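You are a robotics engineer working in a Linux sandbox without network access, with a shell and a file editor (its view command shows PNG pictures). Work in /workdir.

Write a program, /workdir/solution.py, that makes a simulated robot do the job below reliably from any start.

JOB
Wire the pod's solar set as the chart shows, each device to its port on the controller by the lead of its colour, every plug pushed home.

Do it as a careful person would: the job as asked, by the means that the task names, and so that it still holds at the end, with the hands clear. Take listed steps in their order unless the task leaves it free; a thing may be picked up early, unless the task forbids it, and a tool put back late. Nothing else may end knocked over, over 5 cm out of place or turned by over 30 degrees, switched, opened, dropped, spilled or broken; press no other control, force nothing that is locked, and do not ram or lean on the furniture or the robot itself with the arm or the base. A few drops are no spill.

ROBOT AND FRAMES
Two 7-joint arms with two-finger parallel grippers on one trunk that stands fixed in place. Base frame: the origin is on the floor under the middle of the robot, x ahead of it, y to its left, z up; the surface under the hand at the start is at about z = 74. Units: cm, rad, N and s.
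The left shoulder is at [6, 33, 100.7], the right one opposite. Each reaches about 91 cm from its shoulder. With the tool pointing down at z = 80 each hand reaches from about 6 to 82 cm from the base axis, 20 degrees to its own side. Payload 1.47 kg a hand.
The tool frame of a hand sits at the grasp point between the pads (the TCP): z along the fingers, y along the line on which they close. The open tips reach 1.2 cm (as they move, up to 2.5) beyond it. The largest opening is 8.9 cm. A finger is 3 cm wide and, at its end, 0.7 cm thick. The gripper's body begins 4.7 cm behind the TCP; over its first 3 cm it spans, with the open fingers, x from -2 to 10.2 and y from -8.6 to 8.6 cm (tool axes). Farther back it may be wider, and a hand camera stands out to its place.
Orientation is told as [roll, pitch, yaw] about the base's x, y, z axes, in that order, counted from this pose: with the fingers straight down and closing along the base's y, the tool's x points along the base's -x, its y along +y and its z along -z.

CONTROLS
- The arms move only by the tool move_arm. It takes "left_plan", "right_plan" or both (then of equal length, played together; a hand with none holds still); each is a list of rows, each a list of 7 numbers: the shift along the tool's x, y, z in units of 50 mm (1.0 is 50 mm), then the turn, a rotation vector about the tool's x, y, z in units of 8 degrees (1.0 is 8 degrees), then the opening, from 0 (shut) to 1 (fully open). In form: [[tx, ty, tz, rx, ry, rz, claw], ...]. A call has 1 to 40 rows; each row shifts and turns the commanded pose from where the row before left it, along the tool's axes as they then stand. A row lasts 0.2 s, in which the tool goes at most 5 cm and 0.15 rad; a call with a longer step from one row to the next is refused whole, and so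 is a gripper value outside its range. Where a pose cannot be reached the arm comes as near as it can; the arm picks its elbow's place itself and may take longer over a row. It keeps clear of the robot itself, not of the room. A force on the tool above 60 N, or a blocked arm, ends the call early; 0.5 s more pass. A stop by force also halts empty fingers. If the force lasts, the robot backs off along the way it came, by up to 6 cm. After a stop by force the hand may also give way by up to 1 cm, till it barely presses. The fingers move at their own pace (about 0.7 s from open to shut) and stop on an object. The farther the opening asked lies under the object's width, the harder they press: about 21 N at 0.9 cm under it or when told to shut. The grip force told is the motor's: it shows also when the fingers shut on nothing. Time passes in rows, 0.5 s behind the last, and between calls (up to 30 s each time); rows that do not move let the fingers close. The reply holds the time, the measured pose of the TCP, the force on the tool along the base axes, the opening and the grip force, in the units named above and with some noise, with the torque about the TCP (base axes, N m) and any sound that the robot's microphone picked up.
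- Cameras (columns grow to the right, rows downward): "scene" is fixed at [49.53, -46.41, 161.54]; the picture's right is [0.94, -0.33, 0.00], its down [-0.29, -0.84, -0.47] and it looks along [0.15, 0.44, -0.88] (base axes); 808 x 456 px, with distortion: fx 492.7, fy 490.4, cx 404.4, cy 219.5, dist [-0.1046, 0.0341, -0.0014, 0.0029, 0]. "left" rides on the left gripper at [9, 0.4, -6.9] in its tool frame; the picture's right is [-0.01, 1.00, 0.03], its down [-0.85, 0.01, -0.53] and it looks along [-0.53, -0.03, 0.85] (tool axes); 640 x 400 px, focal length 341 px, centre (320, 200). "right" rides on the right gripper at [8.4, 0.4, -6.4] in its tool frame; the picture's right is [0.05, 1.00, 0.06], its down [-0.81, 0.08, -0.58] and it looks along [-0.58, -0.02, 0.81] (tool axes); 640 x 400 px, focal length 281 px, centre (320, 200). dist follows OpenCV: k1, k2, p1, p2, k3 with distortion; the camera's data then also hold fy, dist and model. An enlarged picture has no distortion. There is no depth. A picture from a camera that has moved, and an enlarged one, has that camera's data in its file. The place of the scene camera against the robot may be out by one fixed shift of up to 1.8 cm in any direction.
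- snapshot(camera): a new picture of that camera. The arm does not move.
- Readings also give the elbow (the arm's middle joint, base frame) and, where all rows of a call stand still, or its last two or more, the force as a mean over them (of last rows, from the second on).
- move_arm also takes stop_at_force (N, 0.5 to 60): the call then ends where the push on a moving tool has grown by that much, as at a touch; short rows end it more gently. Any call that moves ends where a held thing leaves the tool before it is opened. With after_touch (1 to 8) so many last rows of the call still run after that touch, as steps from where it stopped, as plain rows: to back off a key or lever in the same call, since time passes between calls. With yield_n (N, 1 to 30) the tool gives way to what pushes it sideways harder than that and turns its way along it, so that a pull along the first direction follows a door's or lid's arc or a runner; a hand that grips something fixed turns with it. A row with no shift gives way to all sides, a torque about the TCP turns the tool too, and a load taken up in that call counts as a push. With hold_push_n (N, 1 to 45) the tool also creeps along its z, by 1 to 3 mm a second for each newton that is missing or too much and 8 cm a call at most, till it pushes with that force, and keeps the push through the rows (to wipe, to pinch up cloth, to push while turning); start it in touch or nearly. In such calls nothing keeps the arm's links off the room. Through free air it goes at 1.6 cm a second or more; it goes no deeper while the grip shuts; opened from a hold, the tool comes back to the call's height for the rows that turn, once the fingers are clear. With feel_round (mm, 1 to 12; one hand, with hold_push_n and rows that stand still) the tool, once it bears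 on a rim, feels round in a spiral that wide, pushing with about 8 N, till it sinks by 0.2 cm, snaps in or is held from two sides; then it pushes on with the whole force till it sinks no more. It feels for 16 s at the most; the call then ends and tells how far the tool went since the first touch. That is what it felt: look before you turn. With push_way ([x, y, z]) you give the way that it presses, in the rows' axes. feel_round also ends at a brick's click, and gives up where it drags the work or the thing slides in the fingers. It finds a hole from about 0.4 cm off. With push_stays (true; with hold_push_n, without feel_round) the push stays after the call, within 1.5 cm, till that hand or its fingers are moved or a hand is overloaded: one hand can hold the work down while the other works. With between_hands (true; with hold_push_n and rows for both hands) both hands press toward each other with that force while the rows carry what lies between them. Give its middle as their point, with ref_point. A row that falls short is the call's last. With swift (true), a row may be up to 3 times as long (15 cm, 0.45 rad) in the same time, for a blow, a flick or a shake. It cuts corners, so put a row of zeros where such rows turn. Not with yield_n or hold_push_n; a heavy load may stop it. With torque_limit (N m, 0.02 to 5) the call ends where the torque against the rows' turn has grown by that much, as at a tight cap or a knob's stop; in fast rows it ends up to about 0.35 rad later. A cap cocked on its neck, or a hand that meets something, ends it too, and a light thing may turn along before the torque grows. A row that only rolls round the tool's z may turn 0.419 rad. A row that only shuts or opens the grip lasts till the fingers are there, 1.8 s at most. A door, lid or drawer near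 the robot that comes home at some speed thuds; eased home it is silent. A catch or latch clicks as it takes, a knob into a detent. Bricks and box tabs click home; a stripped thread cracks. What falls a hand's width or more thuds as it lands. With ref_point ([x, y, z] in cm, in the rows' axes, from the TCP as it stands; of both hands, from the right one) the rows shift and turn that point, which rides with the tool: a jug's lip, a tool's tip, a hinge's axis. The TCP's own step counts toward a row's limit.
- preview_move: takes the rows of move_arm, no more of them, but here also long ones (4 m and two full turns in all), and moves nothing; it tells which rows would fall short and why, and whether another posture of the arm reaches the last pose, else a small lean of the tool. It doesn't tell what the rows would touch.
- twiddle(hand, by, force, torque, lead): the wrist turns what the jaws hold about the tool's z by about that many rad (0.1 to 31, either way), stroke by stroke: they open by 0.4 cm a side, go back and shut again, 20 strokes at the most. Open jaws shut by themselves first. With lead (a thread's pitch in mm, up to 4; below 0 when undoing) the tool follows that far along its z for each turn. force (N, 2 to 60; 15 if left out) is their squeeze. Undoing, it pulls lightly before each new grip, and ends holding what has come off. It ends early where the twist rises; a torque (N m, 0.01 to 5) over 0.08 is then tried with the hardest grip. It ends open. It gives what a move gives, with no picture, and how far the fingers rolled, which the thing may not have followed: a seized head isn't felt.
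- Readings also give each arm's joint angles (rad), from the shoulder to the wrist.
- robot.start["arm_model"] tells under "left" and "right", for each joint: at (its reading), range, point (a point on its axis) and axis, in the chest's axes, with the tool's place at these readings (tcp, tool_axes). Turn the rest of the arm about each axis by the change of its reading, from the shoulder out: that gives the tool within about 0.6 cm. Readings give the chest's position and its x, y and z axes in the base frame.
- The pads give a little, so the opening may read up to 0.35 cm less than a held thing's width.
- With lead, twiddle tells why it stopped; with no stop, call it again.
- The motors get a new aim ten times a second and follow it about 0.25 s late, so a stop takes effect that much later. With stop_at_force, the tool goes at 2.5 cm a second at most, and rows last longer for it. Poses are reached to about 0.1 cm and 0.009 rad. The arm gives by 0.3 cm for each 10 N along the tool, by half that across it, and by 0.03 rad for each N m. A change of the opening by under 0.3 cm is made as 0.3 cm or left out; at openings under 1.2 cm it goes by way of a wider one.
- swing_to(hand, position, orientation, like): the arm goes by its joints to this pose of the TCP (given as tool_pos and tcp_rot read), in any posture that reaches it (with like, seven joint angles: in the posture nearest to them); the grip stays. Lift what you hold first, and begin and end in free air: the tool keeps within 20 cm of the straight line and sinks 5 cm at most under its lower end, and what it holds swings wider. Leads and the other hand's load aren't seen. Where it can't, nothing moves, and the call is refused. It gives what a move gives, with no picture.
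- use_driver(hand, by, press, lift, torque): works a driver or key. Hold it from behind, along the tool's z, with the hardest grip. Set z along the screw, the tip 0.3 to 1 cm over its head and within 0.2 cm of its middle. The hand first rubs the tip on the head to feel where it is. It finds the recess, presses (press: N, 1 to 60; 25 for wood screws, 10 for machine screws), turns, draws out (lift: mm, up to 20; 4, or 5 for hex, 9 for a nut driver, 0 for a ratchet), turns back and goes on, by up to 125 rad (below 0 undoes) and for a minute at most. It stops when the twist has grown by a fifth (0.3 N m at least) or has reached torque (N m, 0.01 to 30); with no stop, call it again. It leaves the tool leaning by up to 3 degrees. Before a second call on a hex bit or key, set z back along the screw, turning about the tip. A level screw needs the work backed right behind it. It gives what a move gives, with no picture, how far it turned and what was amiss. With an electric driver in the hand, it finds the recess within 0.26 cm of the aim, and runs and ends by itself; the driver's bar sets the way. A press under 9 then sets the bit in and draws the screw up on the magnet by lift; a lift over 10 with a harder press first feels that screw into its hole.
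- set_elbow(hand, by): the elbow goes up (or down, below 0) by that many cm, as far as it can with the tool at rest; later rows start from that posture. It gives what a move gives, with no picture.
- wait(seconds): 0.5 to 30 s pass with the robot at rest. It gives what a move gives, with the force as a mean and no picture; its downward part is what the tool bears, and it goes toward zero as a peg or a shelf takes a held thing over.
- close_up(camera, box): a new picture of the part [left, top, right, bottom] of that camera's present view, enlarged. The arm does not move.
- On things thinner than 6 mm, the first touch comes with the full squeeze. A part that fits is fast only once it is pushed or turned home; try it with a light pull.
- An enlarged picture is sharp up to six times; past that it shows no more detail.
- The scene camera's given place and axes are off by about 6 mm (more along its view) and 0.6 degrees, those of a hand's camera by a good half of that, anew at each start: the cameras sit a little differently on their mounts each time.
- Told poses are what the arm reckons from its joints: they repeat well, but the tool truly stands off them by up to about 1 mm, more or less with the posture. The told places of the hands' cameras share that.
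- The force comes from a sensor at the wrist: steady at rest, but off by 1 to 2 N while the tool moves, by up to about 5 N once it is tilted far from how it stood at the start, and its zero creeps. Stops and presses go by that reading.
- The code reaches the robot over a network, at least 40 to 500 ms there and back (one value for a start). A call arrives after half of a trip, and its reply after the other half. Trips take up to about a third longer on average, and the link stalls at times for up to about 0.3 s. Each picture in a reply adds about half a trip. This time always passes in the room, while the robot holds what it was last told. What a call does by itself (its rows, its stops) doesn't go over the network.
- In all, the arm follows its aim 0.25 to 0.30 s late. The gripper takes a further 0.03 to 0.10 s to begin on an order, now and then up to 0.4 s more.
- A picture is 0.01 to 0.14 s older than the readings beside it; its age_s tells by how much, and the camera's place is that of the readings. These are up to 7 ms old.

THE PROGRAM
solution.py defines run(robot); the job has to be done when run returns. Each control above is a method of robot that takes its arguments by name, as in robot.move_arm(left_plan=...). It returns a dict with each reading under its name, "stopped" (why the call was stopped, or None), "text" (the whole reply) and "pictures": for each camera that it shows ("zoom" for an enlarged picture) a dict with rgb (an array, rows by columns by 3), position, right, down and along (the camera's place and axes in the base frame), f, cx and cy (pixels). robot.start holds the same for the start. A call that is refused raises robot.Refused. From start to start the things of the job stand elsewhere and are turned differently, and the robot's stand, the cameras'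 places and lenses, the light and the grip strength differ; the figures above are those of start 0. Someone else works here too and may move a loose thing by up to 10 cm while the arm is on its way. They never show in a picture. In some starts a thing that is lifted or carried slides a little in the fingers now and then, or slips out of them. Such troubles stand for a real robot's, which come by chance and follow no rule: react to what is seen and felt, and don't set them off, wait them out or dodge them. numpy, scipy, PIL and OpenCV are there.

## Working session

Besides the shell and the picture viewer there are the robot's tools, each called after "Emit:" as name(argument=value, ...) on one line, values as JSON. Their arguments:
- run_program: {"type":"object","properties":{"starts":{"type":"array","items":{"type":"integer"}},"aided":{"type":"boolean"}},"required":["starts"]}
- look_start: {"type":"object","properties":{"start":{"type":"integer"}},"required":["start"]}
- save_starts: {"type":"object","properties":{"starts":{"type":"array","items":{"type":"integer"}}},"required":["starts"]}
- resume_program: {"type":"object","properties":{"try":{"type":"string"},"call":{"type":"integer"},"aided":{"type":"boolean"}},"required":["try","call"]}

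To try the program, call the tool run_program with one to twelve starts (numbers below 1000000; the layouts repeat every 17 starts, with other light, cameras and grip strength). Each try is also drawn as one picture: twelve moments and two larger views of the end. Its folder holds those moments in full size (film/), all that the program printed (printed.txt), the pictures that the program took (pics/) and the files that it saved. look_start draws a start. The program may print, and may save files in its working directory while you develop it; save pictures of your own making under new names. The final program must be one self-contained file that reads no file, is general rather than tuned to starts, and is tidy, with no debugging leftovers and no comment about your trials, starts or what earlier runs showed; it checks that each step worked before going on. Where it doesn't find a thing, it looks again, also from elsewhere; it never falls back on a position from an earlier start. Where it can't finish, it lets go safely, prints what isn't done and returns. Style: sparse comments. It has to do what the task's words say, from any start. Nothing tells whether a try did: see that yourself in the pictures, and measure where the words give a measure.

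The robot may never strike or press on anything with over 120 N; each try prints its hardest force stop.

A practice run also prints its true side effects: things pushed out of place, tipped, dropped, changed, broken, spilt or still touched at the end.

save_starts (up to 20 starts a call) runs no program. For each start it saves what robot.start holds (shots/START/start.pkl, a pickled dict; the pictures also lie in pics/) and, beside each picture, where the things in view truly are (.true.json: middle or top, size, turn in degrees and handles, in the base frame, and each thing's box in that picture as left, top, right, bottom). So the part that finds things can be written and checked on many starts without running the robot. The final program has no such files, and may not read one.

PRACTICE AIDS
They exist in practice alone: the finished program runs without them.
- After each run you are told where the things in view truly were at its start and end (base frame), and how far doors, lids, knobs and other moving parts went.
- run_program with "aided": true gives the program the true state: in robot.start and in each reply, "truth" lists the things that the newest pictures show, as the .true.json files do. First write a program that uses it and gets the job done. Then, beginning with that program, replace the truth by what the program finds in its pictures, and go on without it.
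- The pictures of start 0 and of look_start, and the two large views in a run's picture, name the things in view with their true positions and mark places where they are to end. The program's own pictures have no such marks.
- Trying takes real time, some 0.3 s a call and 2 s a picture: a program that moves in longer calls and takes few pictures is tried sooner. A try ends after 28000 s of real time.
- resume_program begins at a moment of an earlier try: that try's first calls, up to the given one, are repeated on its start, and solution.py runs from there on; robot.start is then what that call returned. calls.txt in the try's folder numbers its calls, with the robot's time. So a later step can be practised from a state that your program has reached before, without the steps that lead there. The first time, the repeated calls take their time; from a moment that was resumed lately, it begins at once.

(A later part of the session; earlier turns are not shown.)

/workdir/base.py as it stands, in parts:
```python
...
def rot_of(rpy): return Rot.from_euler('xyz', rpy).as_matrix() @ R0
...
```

Emit:
run_program(starts=[0], aided=true)

```text
start 0: the program ran to its end; ended at 27 s after 18 calls; force stops 0; side effects: none; picture: runs/002_start0/film.png
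truly, at the start (base frame, cm): yellow lead middle [49.8, -6.1, 74.4]; yellow plug middle [54.3, 17.3, 74.7], turned 169.0 degrees; yellow plug middle [45.8, -29.6, 74.7], turned -10.0 degrees; red lead middle [63.0, 15.0, 74.3]; red plug middle [66.8, 37.5, 74.7], turned -17.0 degrees; red plug middle [64.3, -7.9, 74.7], turned 175.0 degrees; purple lead middle [49.8, 1.7, 74.4]; purple plug middle [54.6, 24.9, 74.7], turned -22.0 degrees; purple plug middle [48.6, -22.0, 74.7], turned -176.0 degrees; blue lead middle [59.0, -10.2, 74.3]; blue plug middle [64.8, 13.0, 74.7], turned -125.0 degrees; blue plug middle [53.3, -33.4, 74.7], turned 129.0 degrees; green lead middle [58.4, 12.2, 74.3]; green plug middle [61.7, 35.9, 74.7], turned 16.0 degrees; green plug middle [55.6, -11.6, 74.7], turned -3.0 degrees; water bottle middle [41.4, -46.5, 84.0], turned -101.0 degrees
truly, at the end (base frame, cm): yellow lead middle [49.8, -6.1, 74.4]; yellow plug middle [54.3, 17.3, 74.7], turned 169.0 degrees; yellow plug middle [45.8, -29.6, 74.7], turned -10.0 degrees; red lead middle [63.0, 15.0, 74.3]; red plug middle [66.8, 37.5, 74.7], turned -17.0 degrees; red plug middle [64.3, -7.9, 74.7], turned 175.0 degrees; purple lead middle [49.8, 1.7, 74.4]; purple plug middle [54.6, 24.9, 74.7], turned -22.0 degrees; purple plug middle [48.6, -22.0, 74.7], turned -176.0 degrees; blue lead middle [59.0, -10.2, 74.3]; blue plug middle [64.8, 13.0, 74.7], turned -125.0 degrees; blue plug middle [53.3, -33.4, 74.7], turned 129.0 degrees; green lead middle [58.4, 12.2, 74.3]; green plug middle [61.7, 35.9, 74.7], turned 16.0 degrees; green plug middle [55.6, -11.6, 74.7], turned -3.0 degrees; baked bean tin middle [44.7, 49.0, 79.4], turned -145.0 degrees
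nap 1.3 None ['stopped', 'text', 'taken', 'truth', 'pictures']
zoom 1.1 [np.float64(206.42020835542803), np.float64(188.9153693313221), np.float64(486.42020835542803), np.float64(368.9153693313221)] {'position': array([ 49.53, -46.41, 161.54]), 'right': array([ 0.9449, -0.3273,  0.    ]), 'down': array([-0.2895, -0.8356, -0.467 ]), 'along': array([ 0.1528,  0.4412, -0.8843]), 'f': 1205.7, 'cx': 553.6, 'cy': 78.6, 'age_s': 0.114, 'rgb': (455, 808, 3)}
right 4 pos [54.95, -14.92, 100.04] [-0.009, -1.208, 0.01] F [-0.1, 0.9, -1.5] w 1.37 0.0 stop None t 13.4 real 1.2 []
zoom 1.2 [np.float64(231.6107674802155), np.float64(160.0295928636237), np.float64(431.6107674802155), np.float64(300.0295928636237)] {'position': array([ 49.53, -46.41, 161.54]), 'right': array([ 0.9449, -0.3273,  0.    ]), 'down': array([-0.2895, -0.8356, -0.467 ]), 'along': array([ 0.1528,  0.4412, -0.8843]), 'f': 1566.5, 'cx': 642.6, 'cy': 192.8, 'age_s': 0.103, 'rgb': (455, 808, 3)}
right 9 pos [55.07, -15.09, 99.97] [1.155, -0.431, -1.386] F [0.2, 0.4, -0.8] w 1.37 0.1 stop None t 16.7 real 1.6 []
zoom 1.1 [np.float64(177.22613940620317), np.float64(134.38249873369554), np.float64(457.2261394062032), np.float64(334.38249873369557)] {'position': array([ 49.53, -46.41, 161.54]), 'right': array([ 0.9449, -0.3273,  0.    ]), 'down': array([-0.2895, -0.8356, -0.467 ]), 'along': array([ 0.1528,  0.4412, -0.8843]), 'f': 1083.8, 'cx': 604.2, 'cy': 193.6, 'age_s': 0.093, 'rgb': (455, 808, 3)}
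right 18 pos [55.02, -15.1, 99.98] [-1.494, -0.464, 1.538] F [0.2, 0.7, -0.4] w 1.37 0.1 stop None t 21.9 real 2.5 []
zoom 1.1 [np.float64(177.22613940620317), np.float64(134.38249873369554), np.float64(457.2261394062032), np.float64(334.38249873369557)] {'position': array([ 49.53, -46.41, 161.54]), 'right': array([ 0.9449, -0.3273,  0.    ]), 'down': array([-0.2895, -0.8356, -0.467 ]), 'along': array([ 0.1528,  0.4412, -0.8843]), 'f': 1083.8, 'cx': 604.2, 'cy': 193.6, 'age_s': 0.097, 'rgb': (455, 808, 3)}
right 13 pos [55.1, -14.95, 99.97] [1.421, -1.091, -1.44] F [0.2, 0.8, -0.6] w 2.63 0.0 stop None t 26.0 real 2.0 []
zoom 1.0 [np.float64(177.22613940620317), np.float64(134.38249873369554), np.float64(457.2261394062032), np.float64(334.38249873369557)] {'position': array([ 49.53, -46.41, 161.54]), 'right': array([ 0.9449, -0.3273,  0.    ]), 'down': array([-0.2895, -0.8356, -0.467 ]), 'along': array([ 0.1528,  0.4412, -0.8843]), 'f': 1083.8, 'cx': 604.2, 'cy': 193.6, 'age_s': 0.089, 'rgb': (455, 808, 3)}
```

```bash
cd /workdir; ls runs/002_start0 runs/002_start0/pics; cut -c1-260 runs/002_start0/printed.txt | head -40; cat runs/002_start0/calls.txt | cut -c1-150 | head; cat > mont.py <<'EOF'
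import sys
from PIL import Image, ImageDraw
def mont(files, out, cols=2, scale=1.0):
    ims=[Image.open(f).convert('RGB') for f in files]
    ims=[i.resize((int(i.width*scale),int(i.height*scale)),Image.LANCZOS) for i in ims]
    w=max(i.width for i in ims); h=max(i.height for i in ims)
    W=Image.new('RGB',(w*cols,h*((len(ims)+cols-1)//cols)))
    for k,i in enumerate(ims):
        ImageDraw.Draw(i).text((3,2),files[k].split('/')[-1][:-4],fill=(255,0,255))
        W.paste(i,(w*(k%cols),h*(k//cols)))
    W.save(out)
if __name__=='__main__':
    mont(sys.argv[4:],sys.argv[1],int(sys.argv[2]),float(sys.argv[3]))
EOF
```

```text
runs/002_start0:
calls.txt
film
film.png
pics
printed.txt
solution.py

runs/002_start0/pics:
000_left.json
000_left.png
000_right.json
000_right.png
000_scene.json
000_scene.png
002_right.json
002_right.png
003_zoom.json
003_zoom.png
004_zoom.json
004_zoom.png
005_zoom.json
005_zoom.png
007_zoom.json
007_zoom.png
009_right.json
009_right.png
010_scene.json
010_scene.png
011_zoom.json
011_zoom.png
013_zoom.json
013_zoom.png
016_zoom.json
016_zoom.png
019_zoom.json
019_zoom.png
021_zoom.json
021_zoom.png
right 6 pos [60.79, -12.42, 96.42] [0.004, 0.429, 0.002] F [0.3, -0.2, 0.7] w 8.88 0.1 stop None t 3.0 real 2.0 []
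time_s: 3.0
left_tool_pos: [41.57, 20.42, 106.46]
left_tcp_rot: [0.0, -0.002, 0.0]
left_contact_force: [0.0, 0.1, 0.1]
left_moment: [-0.02, 0.0, 0.0]
left_width: 8.88
left_grasp_force: 0.1
left_joint angles: [0.993, -0.414, -0.531, 2.103, -0.208, 1.403, -2.604]
left_elbow: [4.08, 40.8, 129.29]
right_tool_pos: [60.79, -12.42, 96.42]
right_tcp_rot: [0.004, 0.429, 0.002]
right_contact_force: [0.3, -0.2, 0.7]
right_moment: [0.02, 0.0, -0.02]
right_width: 8.88
right_grasp_force: 0.1
right_joint angles: [0.387, 1.042, -0.372, 0.457, 0.431, 2.086, -2.883]
right_elbow: [32.4, -24.3, 111.29]
right hand out of reach, approached as far as the arm can: row 6 (row 6: the arm is stretched; short by 1.3 cm and 0.017 rad)
right joints allow a turn about the tool's z of: [5.934, -0.175]
chest position: [-0.02, 0.01, 100.7]
chest axes: [[1.0, 0.0, 0.0], [0.0, 1.0, 0.0], [0.0, 0.0, 1.0]]
snap 1.0 None ['stopped', 'text', 'taken', 'truth', 'pictures']
zoom 0.9 [np.float64(305.2145051845547), np.float64(191.59651945816367), np.float64(413.2145051845547), np.float64(259.5965194581637)] {'position': array([ 55.75, -12.12, 105.59]), 'right': array([-0.0743,  0.9968, -0.0283]), 'down': array([0.9791, 0.0783, 0.1
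zoom 0.9 [np.float64(279.05415215868385), np.float64(111.21132556397052), np.float64(387.05415215868385), np.float64(179.21132556397052)] {'position': array([ 55.75, -12.12, 105.59]), 'right': array([-0.0743,  0.9968, -0.0284]), 'down': array([0.9791, 0.0784, 
zoom 0.9 [np.float64(342.4518130137464), np.float64(237.49791137525716), np.float64(450.4518130137464), np.float64(305.49791137525716)] {'position': array([ 55.75, -12.12, 105.59]), 'right': array([-0.0743,  0.9968, -0.0284]), 'down': array([0.9791, 0.0783, 0.
zoom 0.8 [np.float64(209.61258376910138), np.float64(208.45787169756665), np.float64(317.6125837691014), np.float64(276.45787169756665)] {'position': array([ 55.75, -12.12, 105.59]), 'right': array([-0.0743,  0.9968, -0.0284]), 'down': array([0.9791, 0.0783, 0
right 9 pos [55.01, -20.01, 91.98] [-0.002, -0.698, 0.0] F [0.3, 0.5, -0.6] w 1.37 0.1 stop None t 9.8 real 2.2 []
snap 1.1 None ['stopped', 'text', 'taken', 'truth', 'pictures']
snap 1.3 None ['stopped', 'text', 'taken', 'truth', 'pictures']
zoom 1.1 [np.float64(206.42020835542803), np.float64(188.9153693313221), np.float64(486.42020835542803), np.float64(368.9153693313221)] {'position': array([ 49.53, -46.41, 161.54]), 'right': array([ 0.9449, -0.3273,  0.    ]), 'down': array([-0.2895, -0.8356, 
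right 4 pos [54.95, -14.92, 100.04] [-0.009, -1.208, 0.01] F [-0.1, 0.9, -1.5] w 1.37 0.0 stop None t 13.4 real 1.2 []
zoom 1.2 [np.float64(231.6107674802155), np.float64(160.0295928636237), np.float64(431.6107674802155), np.float64(300.0295928636237)] {'position': array([ 49.53, -46.41, 161.54]), 'right': array([ 0.9449, -0.3273,  0.    ]), 'down': array([-0.2895, -0.8356, -0
right 9 pos [55.07, -15.09, 99.97] [1.155, -0.431, -1.386] F [0.2, 0.4, -0.8] w 1.37 0.1 stop None t 16.7 real 1.6 []
zoom 1.1 [np.float64(177.22613940620317), np.float64(134.38249873369554), np.float64(457.2261394062032), np.float64(334.38249873369557)] {'position': array([ 49.53, -46.41, 161.54]), 'right': array([ 0.9449, -0.3273,  0.    ]), 'down': array([-0.2895, -0.8356,
right 18 pos [55.02, -15.1, 99.98] [-1.494, -0.464, 1.538] F [0.2, 0.7, -0.4] w 1.37 0.1 stop None t 21.9 real 2.5 []
zoom 1.1 [np.float64(177.22613940620317), np.float64(134.38249873369554), np.float64(457.2261394062032), np.float64(334.38249873369557)] {'position': array([ 49.53, -46.41, 161.54]), 'right': array([ 0.9449, -0.3273,  0.    ]), 'down': array([-0.2895, -0.8356,
right 13 pos [55.1, -14.95, 99.97] [1.421, -1.091, -1.44] F [0.2, 0.8, -0.6] w 2.63 0.0 stop None t 26.0 real 2.0 []
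zoom 1.0 [np.float64(177.22613940620317), np.float64(134.38249873369554), np.float64(457.2261394062032), np.float64(334.38249873369557)] {'position': array([ 49.53, -46.41, 161.54]), 'right': array([ 0.9449, -0.3273,  0.    ]), 'down': array([-0.2895, -0.8356,
1 3.0 s move_arm
2 3.4 s snapshot
3 4.0 s close_up
4 4.6 s close_up
5 5.2 s close_up
6 5.8 s close_up
7 9.8 s move_arm
8 10.2 s snapshot
9 10.8 s snapshot
10 11.4 s close_up
```

```bash
cd /workdir; P=runs/002_start0/pics; python3 mont.py v/a.png 2 1 $P/002_right.png $P/003_zoom.png $P/004_zoom.png $P/005_zoom.png $P/007_zoom.png $P/009_right.png;  python3 mont.py v/b.png 2 1 $P/010_scene.png $P/011_zoom.png $P/013_zoom.png $P/016_zoom.png $P/019_zoom.png $P/021_zoom.png; cat $P/003_zoom.json
```

```text
{"position": [55.75, -12.12, 105.59], "right": [-0.0743, 0.9968, -0.0283], "down": [0.9791, 0.0783, 0.1878], "along": [0.1894, -0.0138, -0.9818], "f": 1653.3, "cx": 90.6, "cy": 52.9, "age_s": 0.109}
```

View /workdir/v/a.png

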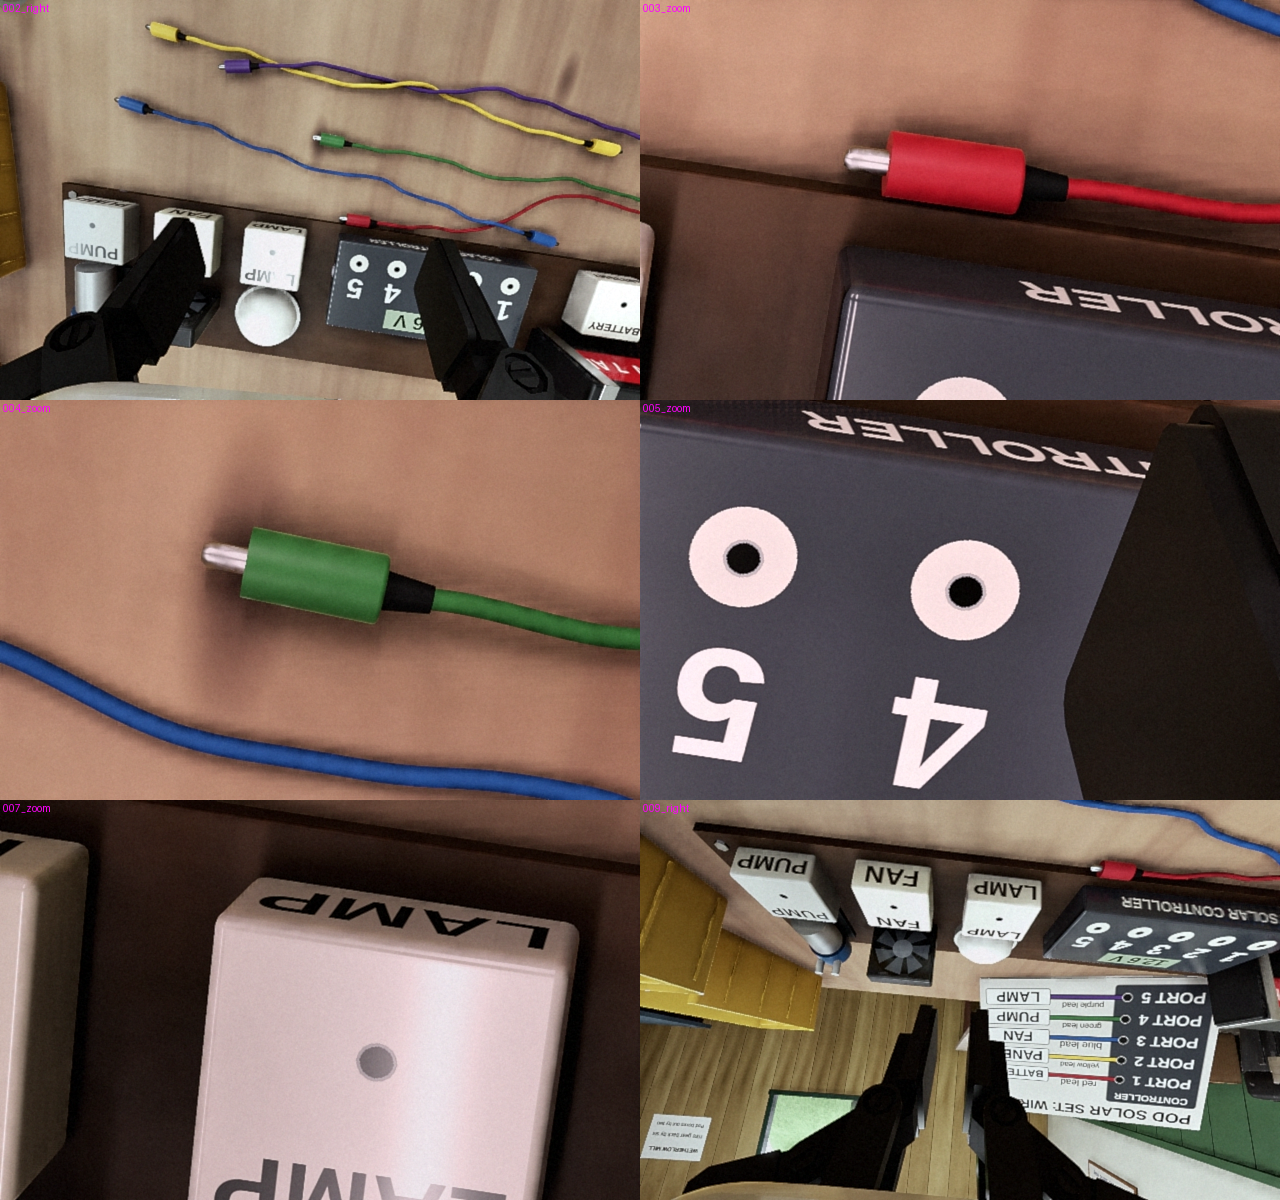

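View /workdir/v/b.png

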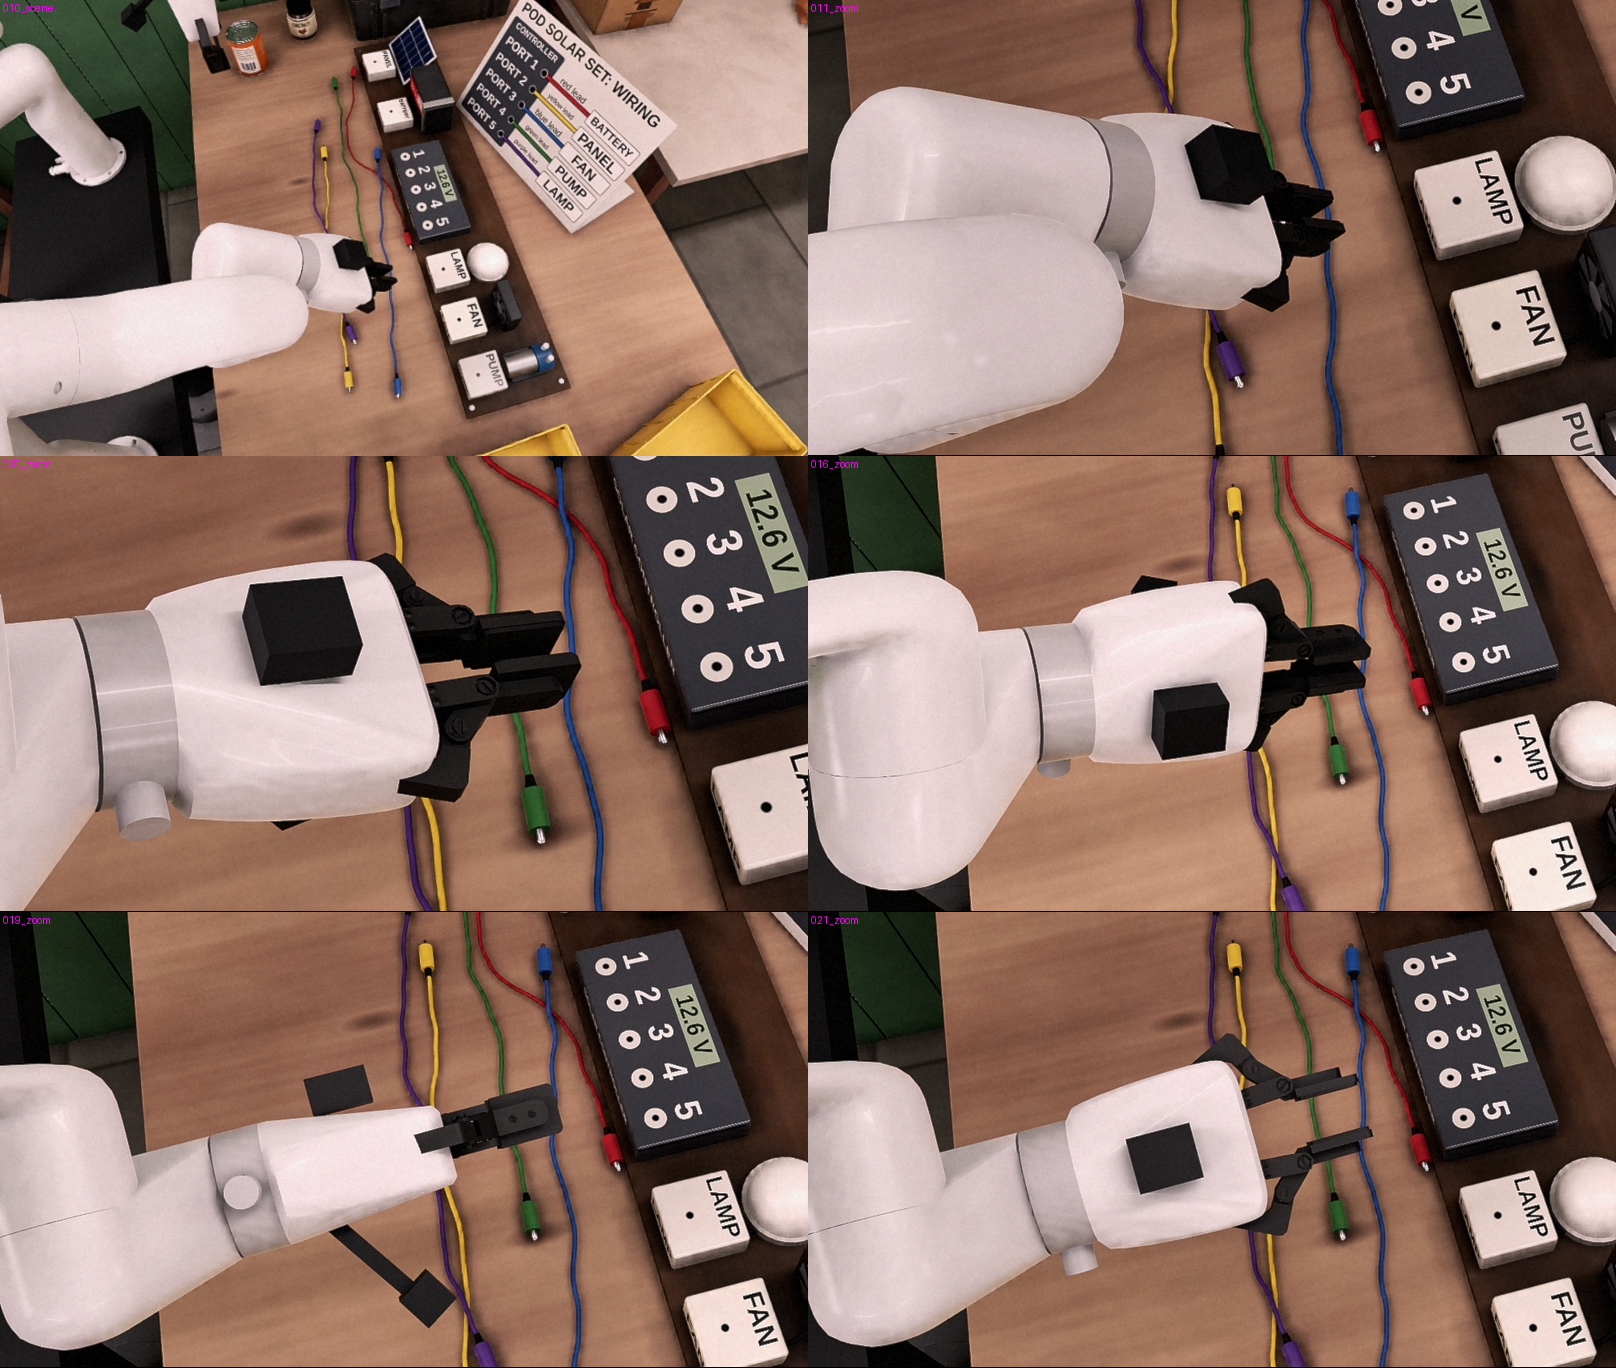

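```bash
cd /workdir; python3 - <<'EOF'
import json, numpy as np
from base import *
np.set_printoptions(precision=2,suppress=True,linewidth=200)
for s in range(17):
    T={}
    for c in ('scene','left','right'):
        for t in json.load(open(f'shots/{s}/pics/000_{c}.true.json'))['things']:
            T[(t['name'],tuple(t['centre']))]=t
    o=[]
    for (n,c),t in T.items():
        if 'plug' in n:
            L=[u for (m,_),u in T.items() if m==n.split()[0]+' lead'][0]
            e=min(L['corners'],key=lambda e:np.linalg.norm(np.array(e)-c))
            d=np.array(c)-e
            o.append('%s(%.0f,%.0f,%.1f|%d%s)'%(n[0],*c,np.degrees(np.arctan2(d[1],d[0])), '' if t['tilt']==90 else ' T%d'%t['tilt']))
            sz=t['size']
    print(s,sz,' '.join(sorted(o)))
    print('     ',[(n,c,t.get('size')) for (n,c),t in T.items() if 'plug' not in n and 'lead' not in n])
def cam(f):
    return {k:np.array(v) for k,v in json.load(open('runs/002_start0/pics/'+f+'.json')).items()}
def ray(p,u): return p['along']+p['right']*(u[0]-p['cx'])/p['f']+p['down']*(u[1]-p['cy'])/p['f']
p=cam('019_zoom'); R=rot_of([-1.494,-0.464,1.538]); P=np.array([55.02,-15.1,99.98])
for n,u in dict(tip1=(552,1085),tip2=(562,1130),box1=(304,1080),box2=(363,1065),box3=(373,1102),cam1=(455,1297),cam2=(431,1327),cam3=(400,1298),body1=(437,1106),body2=(456,1180),fl1=(208,1140),fl2=(240,1258),padback=(486,1100)).items():
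    o=R.T@(p['position']-P); d=R.T@ray(p,(u[0],u[1]-912)); print(n,o-d*o[1]/d[1])
a,b=cam('002_right'),cam('009_right')
def tri(obs):
    A=0;B_=0
    for p,u in obs:
        d=ray(p,u); d/=np.linalg.norm(d); M=np.eye(3)-np.outer(d,d); A=A+M; B_=B_+M@p['position']
    return np.linalg.solve(A,B_)
for n,u,v in (('pump',(92,225),(783,896)),('lamp',(272,253),(1000,918)),('p5',(359,263),(1099,927)),('p4',(397,269),(1142,931)),('p1',(510,286),(1267,942)),('corner',(63,183),(695,824))):
    print(n,tri([(a,u),(b,(v[0]-640,v[1]-800))]))
EOF
```

```text
0 [1.3, 1.3, 4.4] b(53,-33,74.7|-104) b(65,13,74.7|75) g(56,-12,74.7|-95) g(62,36,74.7|81) p(49,-22,74.7|-84) p(55,25,74.7|68) r(64,-8,74.7|-92) r(67,38,74.7|69) y(46,-30,74.7|-98) y(54,17,74.7|78)
      [('water bottle', (41.4, -46.5, 84.0), [6.0, 6.0, 20.0])]
1 [1.3, 1.3, 4.5] b(57,15,73.7|43) b(60,-28,73.7|-140) g(49,35,73.7|48) g(55,-10,73.7|-84) p(44,-22,73.7|-106) p(44,25,73.7|90) r(54,41,73.7|100) r(62,-6,73.7|-78) y(46,-31,73.7|-106) y(49,14,73.7|73)
      []
2 [1.3, 1.3, 4.4] b(55,-33,74.9|-70) b(56,14,74.9|87) g(59,-20,74.9|-84) g(59,28,74.9|90) p(42,-26,74.9|-98) p(48,21,74.9|84) r(60,-13,74.9|-95) r(66,35,74.9|81) y(44,13,74.9|50) y(47,-32,74.9|-69)
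      [('chutney jar', (41.9, 38.8, 79.0), [6.8, 6.8, 9.5])]
3 [1.3, 1.3, 4.5] b(56,-1,73.8|135 T89) b(63,-47,73.8|-90) g(55,16,73.8|63) g(57,-30,73.8|-73) p(46,-23,73.8|-122) p(52,20,73.8|50) r(63,30,73.8|90) r(64,-18,74.1|-81) y(55,8,73.9|45 T88)
      [('parts bin', (68.9, -63.0, 79.9), [16.2, 21.8, 13.4]), ('wiring chart', (95.6, -16.7, 86.6), [42.7, 19.6, 27.0])]
4 [1.4, 1.4, 4.6] b(56,21,74.7|121) b(58,-22,74.7|-154) g(59,-19,74.7|-87) g(65,28,74.7|87) p(46,-7,74.7|-109) p(61,36,74.7|46) r(64,38,74.7|109) r(67,-10,74.7|-92) y(47,-23,74.7|-125) y(52,23,74.7|84)
      []
5 [1.3, 1.3, 4.5] b(48,-28,74.4|-126) b(56,18,74.4|81) g(52,25,74.4|101) g(59,-20,74.4|-67) p(42,0,74.4|-90) p(50,47,74.4|90) r(52,41,74.4|101) r(60,-5,74.4|-81) y(40,24,74.4|115) y(46,-19,74.4|-129)
      [('tea caddy', (37.2, -47.7, 80.7), [9.0, 9.0, 14.0])]
6 [1.4, 1.4, 4.7] b(59,9,74.8|90) b(60,-39,74.8|-87) g(49,24,74.8|103) g(53,-24,74.8|-79) p(60,32,74.8|98) p(62,-16,74.8|-84) r(41,-26,74.8|-116) r(63,16,74.8|44) y(46,16,74.8|95) y(50,-32,74.8|-84)
      [('firewood log', (43.1, -53.6, 86.1), [9.6, 9.6, 24.0])]
7 [1.3, 1.3, 4.5] b(57,-33,74.5|-112) b(59,13,74.5|73) g(44,-24,74.5|-98) g(50,24,74.5|84) p(37,-15,74.5|-125) p(44,30,74.5|72) r(58,32,74.5|84) r(60,-15,74.5|-90) y(43,-40,74.5|-122) y(48,6,74.5|87)
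      [('poncho box', (36.5, 53.3, 82.8), [13.0, 3.0, 18.0])]
8 [1.4, 1.4, 4.6] b(57,8,74.1|73) b(69,-35,74.1|-64) g(58,19,74.1|103) g(69,-27,74.3|-95 T86) p(52,-4,74.1|-58) p(53,35,74.1|29) r(59,34,74.1|100) r(67,-13,74.1|-73) y(56,13,74.2|84) y(59,-34,74.2|-90)
      []
9 [1.3, 1.3, 4.5] b(53,5,73.8|54) b(56,-39,73.8|-110) g(60,18,73.8|73) g(61,-29,73.8|-90) p(43,35,73.8|87) p(47,-13,73.8|-84) r(57,31,73.8|87) r(61,-17,73.8|-79) y(46,-20,73.8|-75) y(54,22,73.8|36)
      []
10 [1.4, 1.4, 4.7] b(60,-31,73.9|-95) b(63,17,73.9|81) g(63,-17,73.9|-90) g(63,31,73.9|81) p(57,33,73.9|75) p(59,-12,73.9|-58) r(62,40,73.9|87) r(64,-8,74.2|-76 T88) y(42,15,73.9|81) y(49,-31,73.9|-100)
      [('firewood log', (44.1, -51.0, 85.2), [9.6, 9.6, 24.0])]
11 [1.3, 1.3, 4.4] b(60,4,74.3|92) b(62,-42,74.3|-129) g(56,-33,74.3|-72) g(58,13,74.3|87) p(49,-27,74.3|-107) p(49,18,74.3|134) r(57,29,74.3|98) r(65,-18,74.3|-81) y(48,8,74.3|84) y(60,-36,74.3|-87)
      [('baked bean tin', (49.1, -55.1, 79.1), [7.4, 7.4, 10.8])]
12 [1.3, 1.3, 4.4] b(55,15,73.7|101) b(58,-33,73.7|-84) g(45,-22,73.7|-107) g(59,24,73.7|73) p(44,28,73.7|112) p(50,-19,73.7|-81) r(63,-20,73.7|-59) r(63,25,73.7|92) y(54,5,73.7|92) y(56,-41,73.7|-57)
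      [('tea caddy', (41.0, 49.1, 80.1), [9.0, 9.0, 14.0])]
13 [1.3, 1.3, 4.4] b(65,-52,75.0|-95) b(68,-4,75.0|87) g(53,-29,75.0|-110) g(55,18,75.0|101) p(48,-17,75.0|-153) p(63,24,75.0|81) r(66,-30,75.0|-90) r(67,17,75.0|87) y(60,-36,75.0|-50) y(68,7,75.0|73 T89)
      [('tea caddy', (53.5, 46.0, 81.3), [9.0, 9.0, 14.0])]
14 [1.4, 1.4, 4.7] b(56,-24,75.0|-95) b(66,23,75.0|84) g(58,13,75.0|54) g(67,-31,75.0|-79) p(46,-5,75.0|-109) p(60,38,75.0|108) r(63,42,75.0|92) r(66,-6,75.0|-87) y(43,28,75.0|114) y(49,-16,75.0|-136)
      []
15 [1.3, 1.3, 4.4] b(49,5,75.3|95) b(54,-42,75.3|-84) g(48,-40,75.3|-101) g(56,7,75.3|67) p(46,-32,75.3|-63) p(48,12,75.3|63) r(54,22,75.3|110) r(61,-25,75.3|-84) y(52,7,75.3|87) y(61,-40,75.3|-63)
      []
16 [1.3, 1.3, 4.5] b(53,-31,75.5|-140) b(55,14,75.5|73) g(44,33,75.5|112) g(47,-14,75.5|-69) p(47,-2,75.5|-92) p(50,46,75.5|84) r(57,-4,75.5|-104) r(58,38,75.5|39) y(41,26,75.5|95) y(46,-22,75.5|-84)
      []
tip1 [-1.78  0.    2.31]
tip2 [1.17 0.   2.16]
box1 [ -6.     0.   -12.48]
box2 [-6.    0.   -8.82]
box3 [-3.62  0.   -8.83]
cam1 [ 9.43  0.   -7.15]
cam2 [10.77  0.   -9.04]
cam3 [  8.5    0.   -10.39]
body1 [-2.37  0.   -5.1 ]
body2 [ 2.43  0.   -5.18]
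fl1 [ -3.91   0.   -18.78]
fl2 [  3.43   0.   -18.8 ]
padback [-1.94  0.   -2.03]
pump [ 65.6  -35.86  78.04]
lamp [ 67.23 -17.1   77.59]
p5 [67.65 -7.92 77.46]
p4 [68.02 -3.8  77.33]
p1 [69.08  8.7  76.89]
corner [ 62.12 -41.56  74.65]
```

```bash
cd /workdir; cat > base.py <<'EOF'
import numpy as np, cv2, pickle, time
from scipy.spatial.transform import Rotation as Rot
np.set_printoptions(precision=2,suppress=True,linewidth=200)
R0 = np.diag([-1.0, 1.0, -1.0])
def rot_of(rpy): return Rot.from_euler('xyz', rpy).as_matrix() @ R0
def rpy_of(R): return Rot.from_matrix(R @ R0).as_euler('xyz')
def att(psi, tau):
    c, s, ct, st = np.cos(psi), np.sin(psi), np.cos(tau), np.sin(tau)
    return np.array([[ct * c, s, st * c], [ct * s, -c, st * s], [st, 0, -ct]])
def wrap(a): return (a + np.pi) % (2 * np.pi) - np.pi
def fk(m, q):
    R = np.eye(3); t = np.zeros(3); pts = []
    for i in range(7):
        p = np.array(m['point'][i]); pts.append(R @ p + t)
        Q = Rot.from_rotvec(np.array(m['axis'][i]) * (q[i] - m['at'][i])).as_matrix()
        t = t + R @ (p - Q @ p); R = R @ Q
    pts.append(R @ m['tcp'] + t)
    return np.array(pts) + [0, 0, 100.7]
class B:
    def __init__(s, robot):
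        s.r = robot; s.last = robot.start; s.n=0; s.log=[]
        s.model = robot.start.get('arm_model') or pickle.load(open('/workdir/shots/0/start.pkl','rb'))['arm_model']
        s.psi = {'left': -np.pi, 'right': np.pi} if robot.start['time_s']<0.1 else {'left':0,'right':0}
    def pose(s, h):
        return np.array(s.last[h + '_tool_pos'], float), rot_of(s.last[h + '_tcp_rot'])
    def ang(s,h):
        p,R=s.pose(h); psi=np.arctan2(R[0,1],-R[1,1]); s.psi[h]+=wrap(psi-s.psi[h])
        return s.psi[h], np.arctan2(R[2,0],-R[2,2])
    def rows(s, h, way, claw, step=4.0, turn=0.12):
        p, R = s.pose(h); out = []; a=np.array(s.ang(h))
        for q, psi, tau in way:
            q=np.array(q,float); b=np.array([psi,tau])
            n = int(max(1, np.ceil(np.linalg.norm(q - p) / step), np.ceil(np.linalg.norm(b-a) / turn)))
            for i in range(n):
                Q=att(*(a+(b-a)*(i+1)/n))
                out.append([*(R.T @ (q - p) / n / 5), *(np.degrees(Rot.from_matrix(R.T @ Q).as_rotvec()) / 8), claw]); R = Q
            p = q; a=b
        s.psi[h]=a[0]
        return [[float(v) for v in r] for r in out]
    def rep(s,h,tag=''):
        L=s.last
        print(tag, h, L[h+'_tool_pos'], np.degrees(s.ang(h)), 'F', L[h+'_contact_force'], 'w', L[h+'_width'], L[h+'_grasp_force'], 'stop', L['stopped'], 't', L['time_s'], 'q', np.array(L[h+'_joint angles']), 'wrist', fk(s.model[h], L[h+'_joint angles'])[5])
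        for l in L['text'].split('\n'):
            if not l.startswith(('left_','right_','time_s','chest')) and 'joints allow' not in l: print('     >',l)
    def go(s, h, way, claw, step=4.0, turn=0.12, **kw):
        rows = s.rows(h, way, claw, step, turn)
        for i in range(0, len(rows), 40):
            s.last = s.r.move_arm(**{h + '_plan': rows[i:i + 40]}, **kw); s.rep(h)
            if s.last['stopped']: break
        return s.last
    def raw(s,h,rows,**kw):
        s.last = s.r.move_arm(**{h + '_plan': rows}, **kw); s.rep(h,'raw'); return s.last
    def keep(s,cam,p,r,tag):
        if cam!='scene': p['tool']=s.pose(cam); p['width']=s.last[cam+'_width']
        p['cam']=cam; p['tag']=tag; p['truth']=r.get('truth'); s.truth=r.get('truth'); s.log.append(p); return p
    def snap(s, cam, tag=''):
        r = s.r.snapshot(camera=cam); return s.keep(cam,r['pictures'][cam],r,tag)
    def zoom(s, cam, box, tag=''):
        r = s.r.close_up(camera=cam, box=[int(v) for v in box]); return s.keep(cam,r['pictures']['zoom'],r,tag)
    def save(s): pickle.dump(s.log,open('log.pkl','wb'))
def project(p, X):
    d = np.asarray(X, float) - p['position']
    z = d @ p['along']
    return np.stack([p['cx'] + p['f'] * (d @ p['right']) / z, p['cy'] + p['f'] * (d @ p['down']) / z], -1)
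EOF
cat base.py > solution.py; cat >> solution.py <<'EOF'
def run(robot):
    b = B(robot)
    for h,y in (('left',22),('right',-22)):
        b.go(h, [([45, y, 104], b.psi[h],0),([42, y, 103], 0, 0.55)], 0.0)
        b.snap(h,'near')
    for h,y in (('left',18),('right',-18)):
        b.go(h, [([56, y, 101], 0, 0.55)], 0.0)
        b.snap(h,'far')
    b.snap('scene')
    b.save()
EOF
df -h /workdir | tail -1
```

```text
/dev/vda        252G  1.5G   80G   2% /
```

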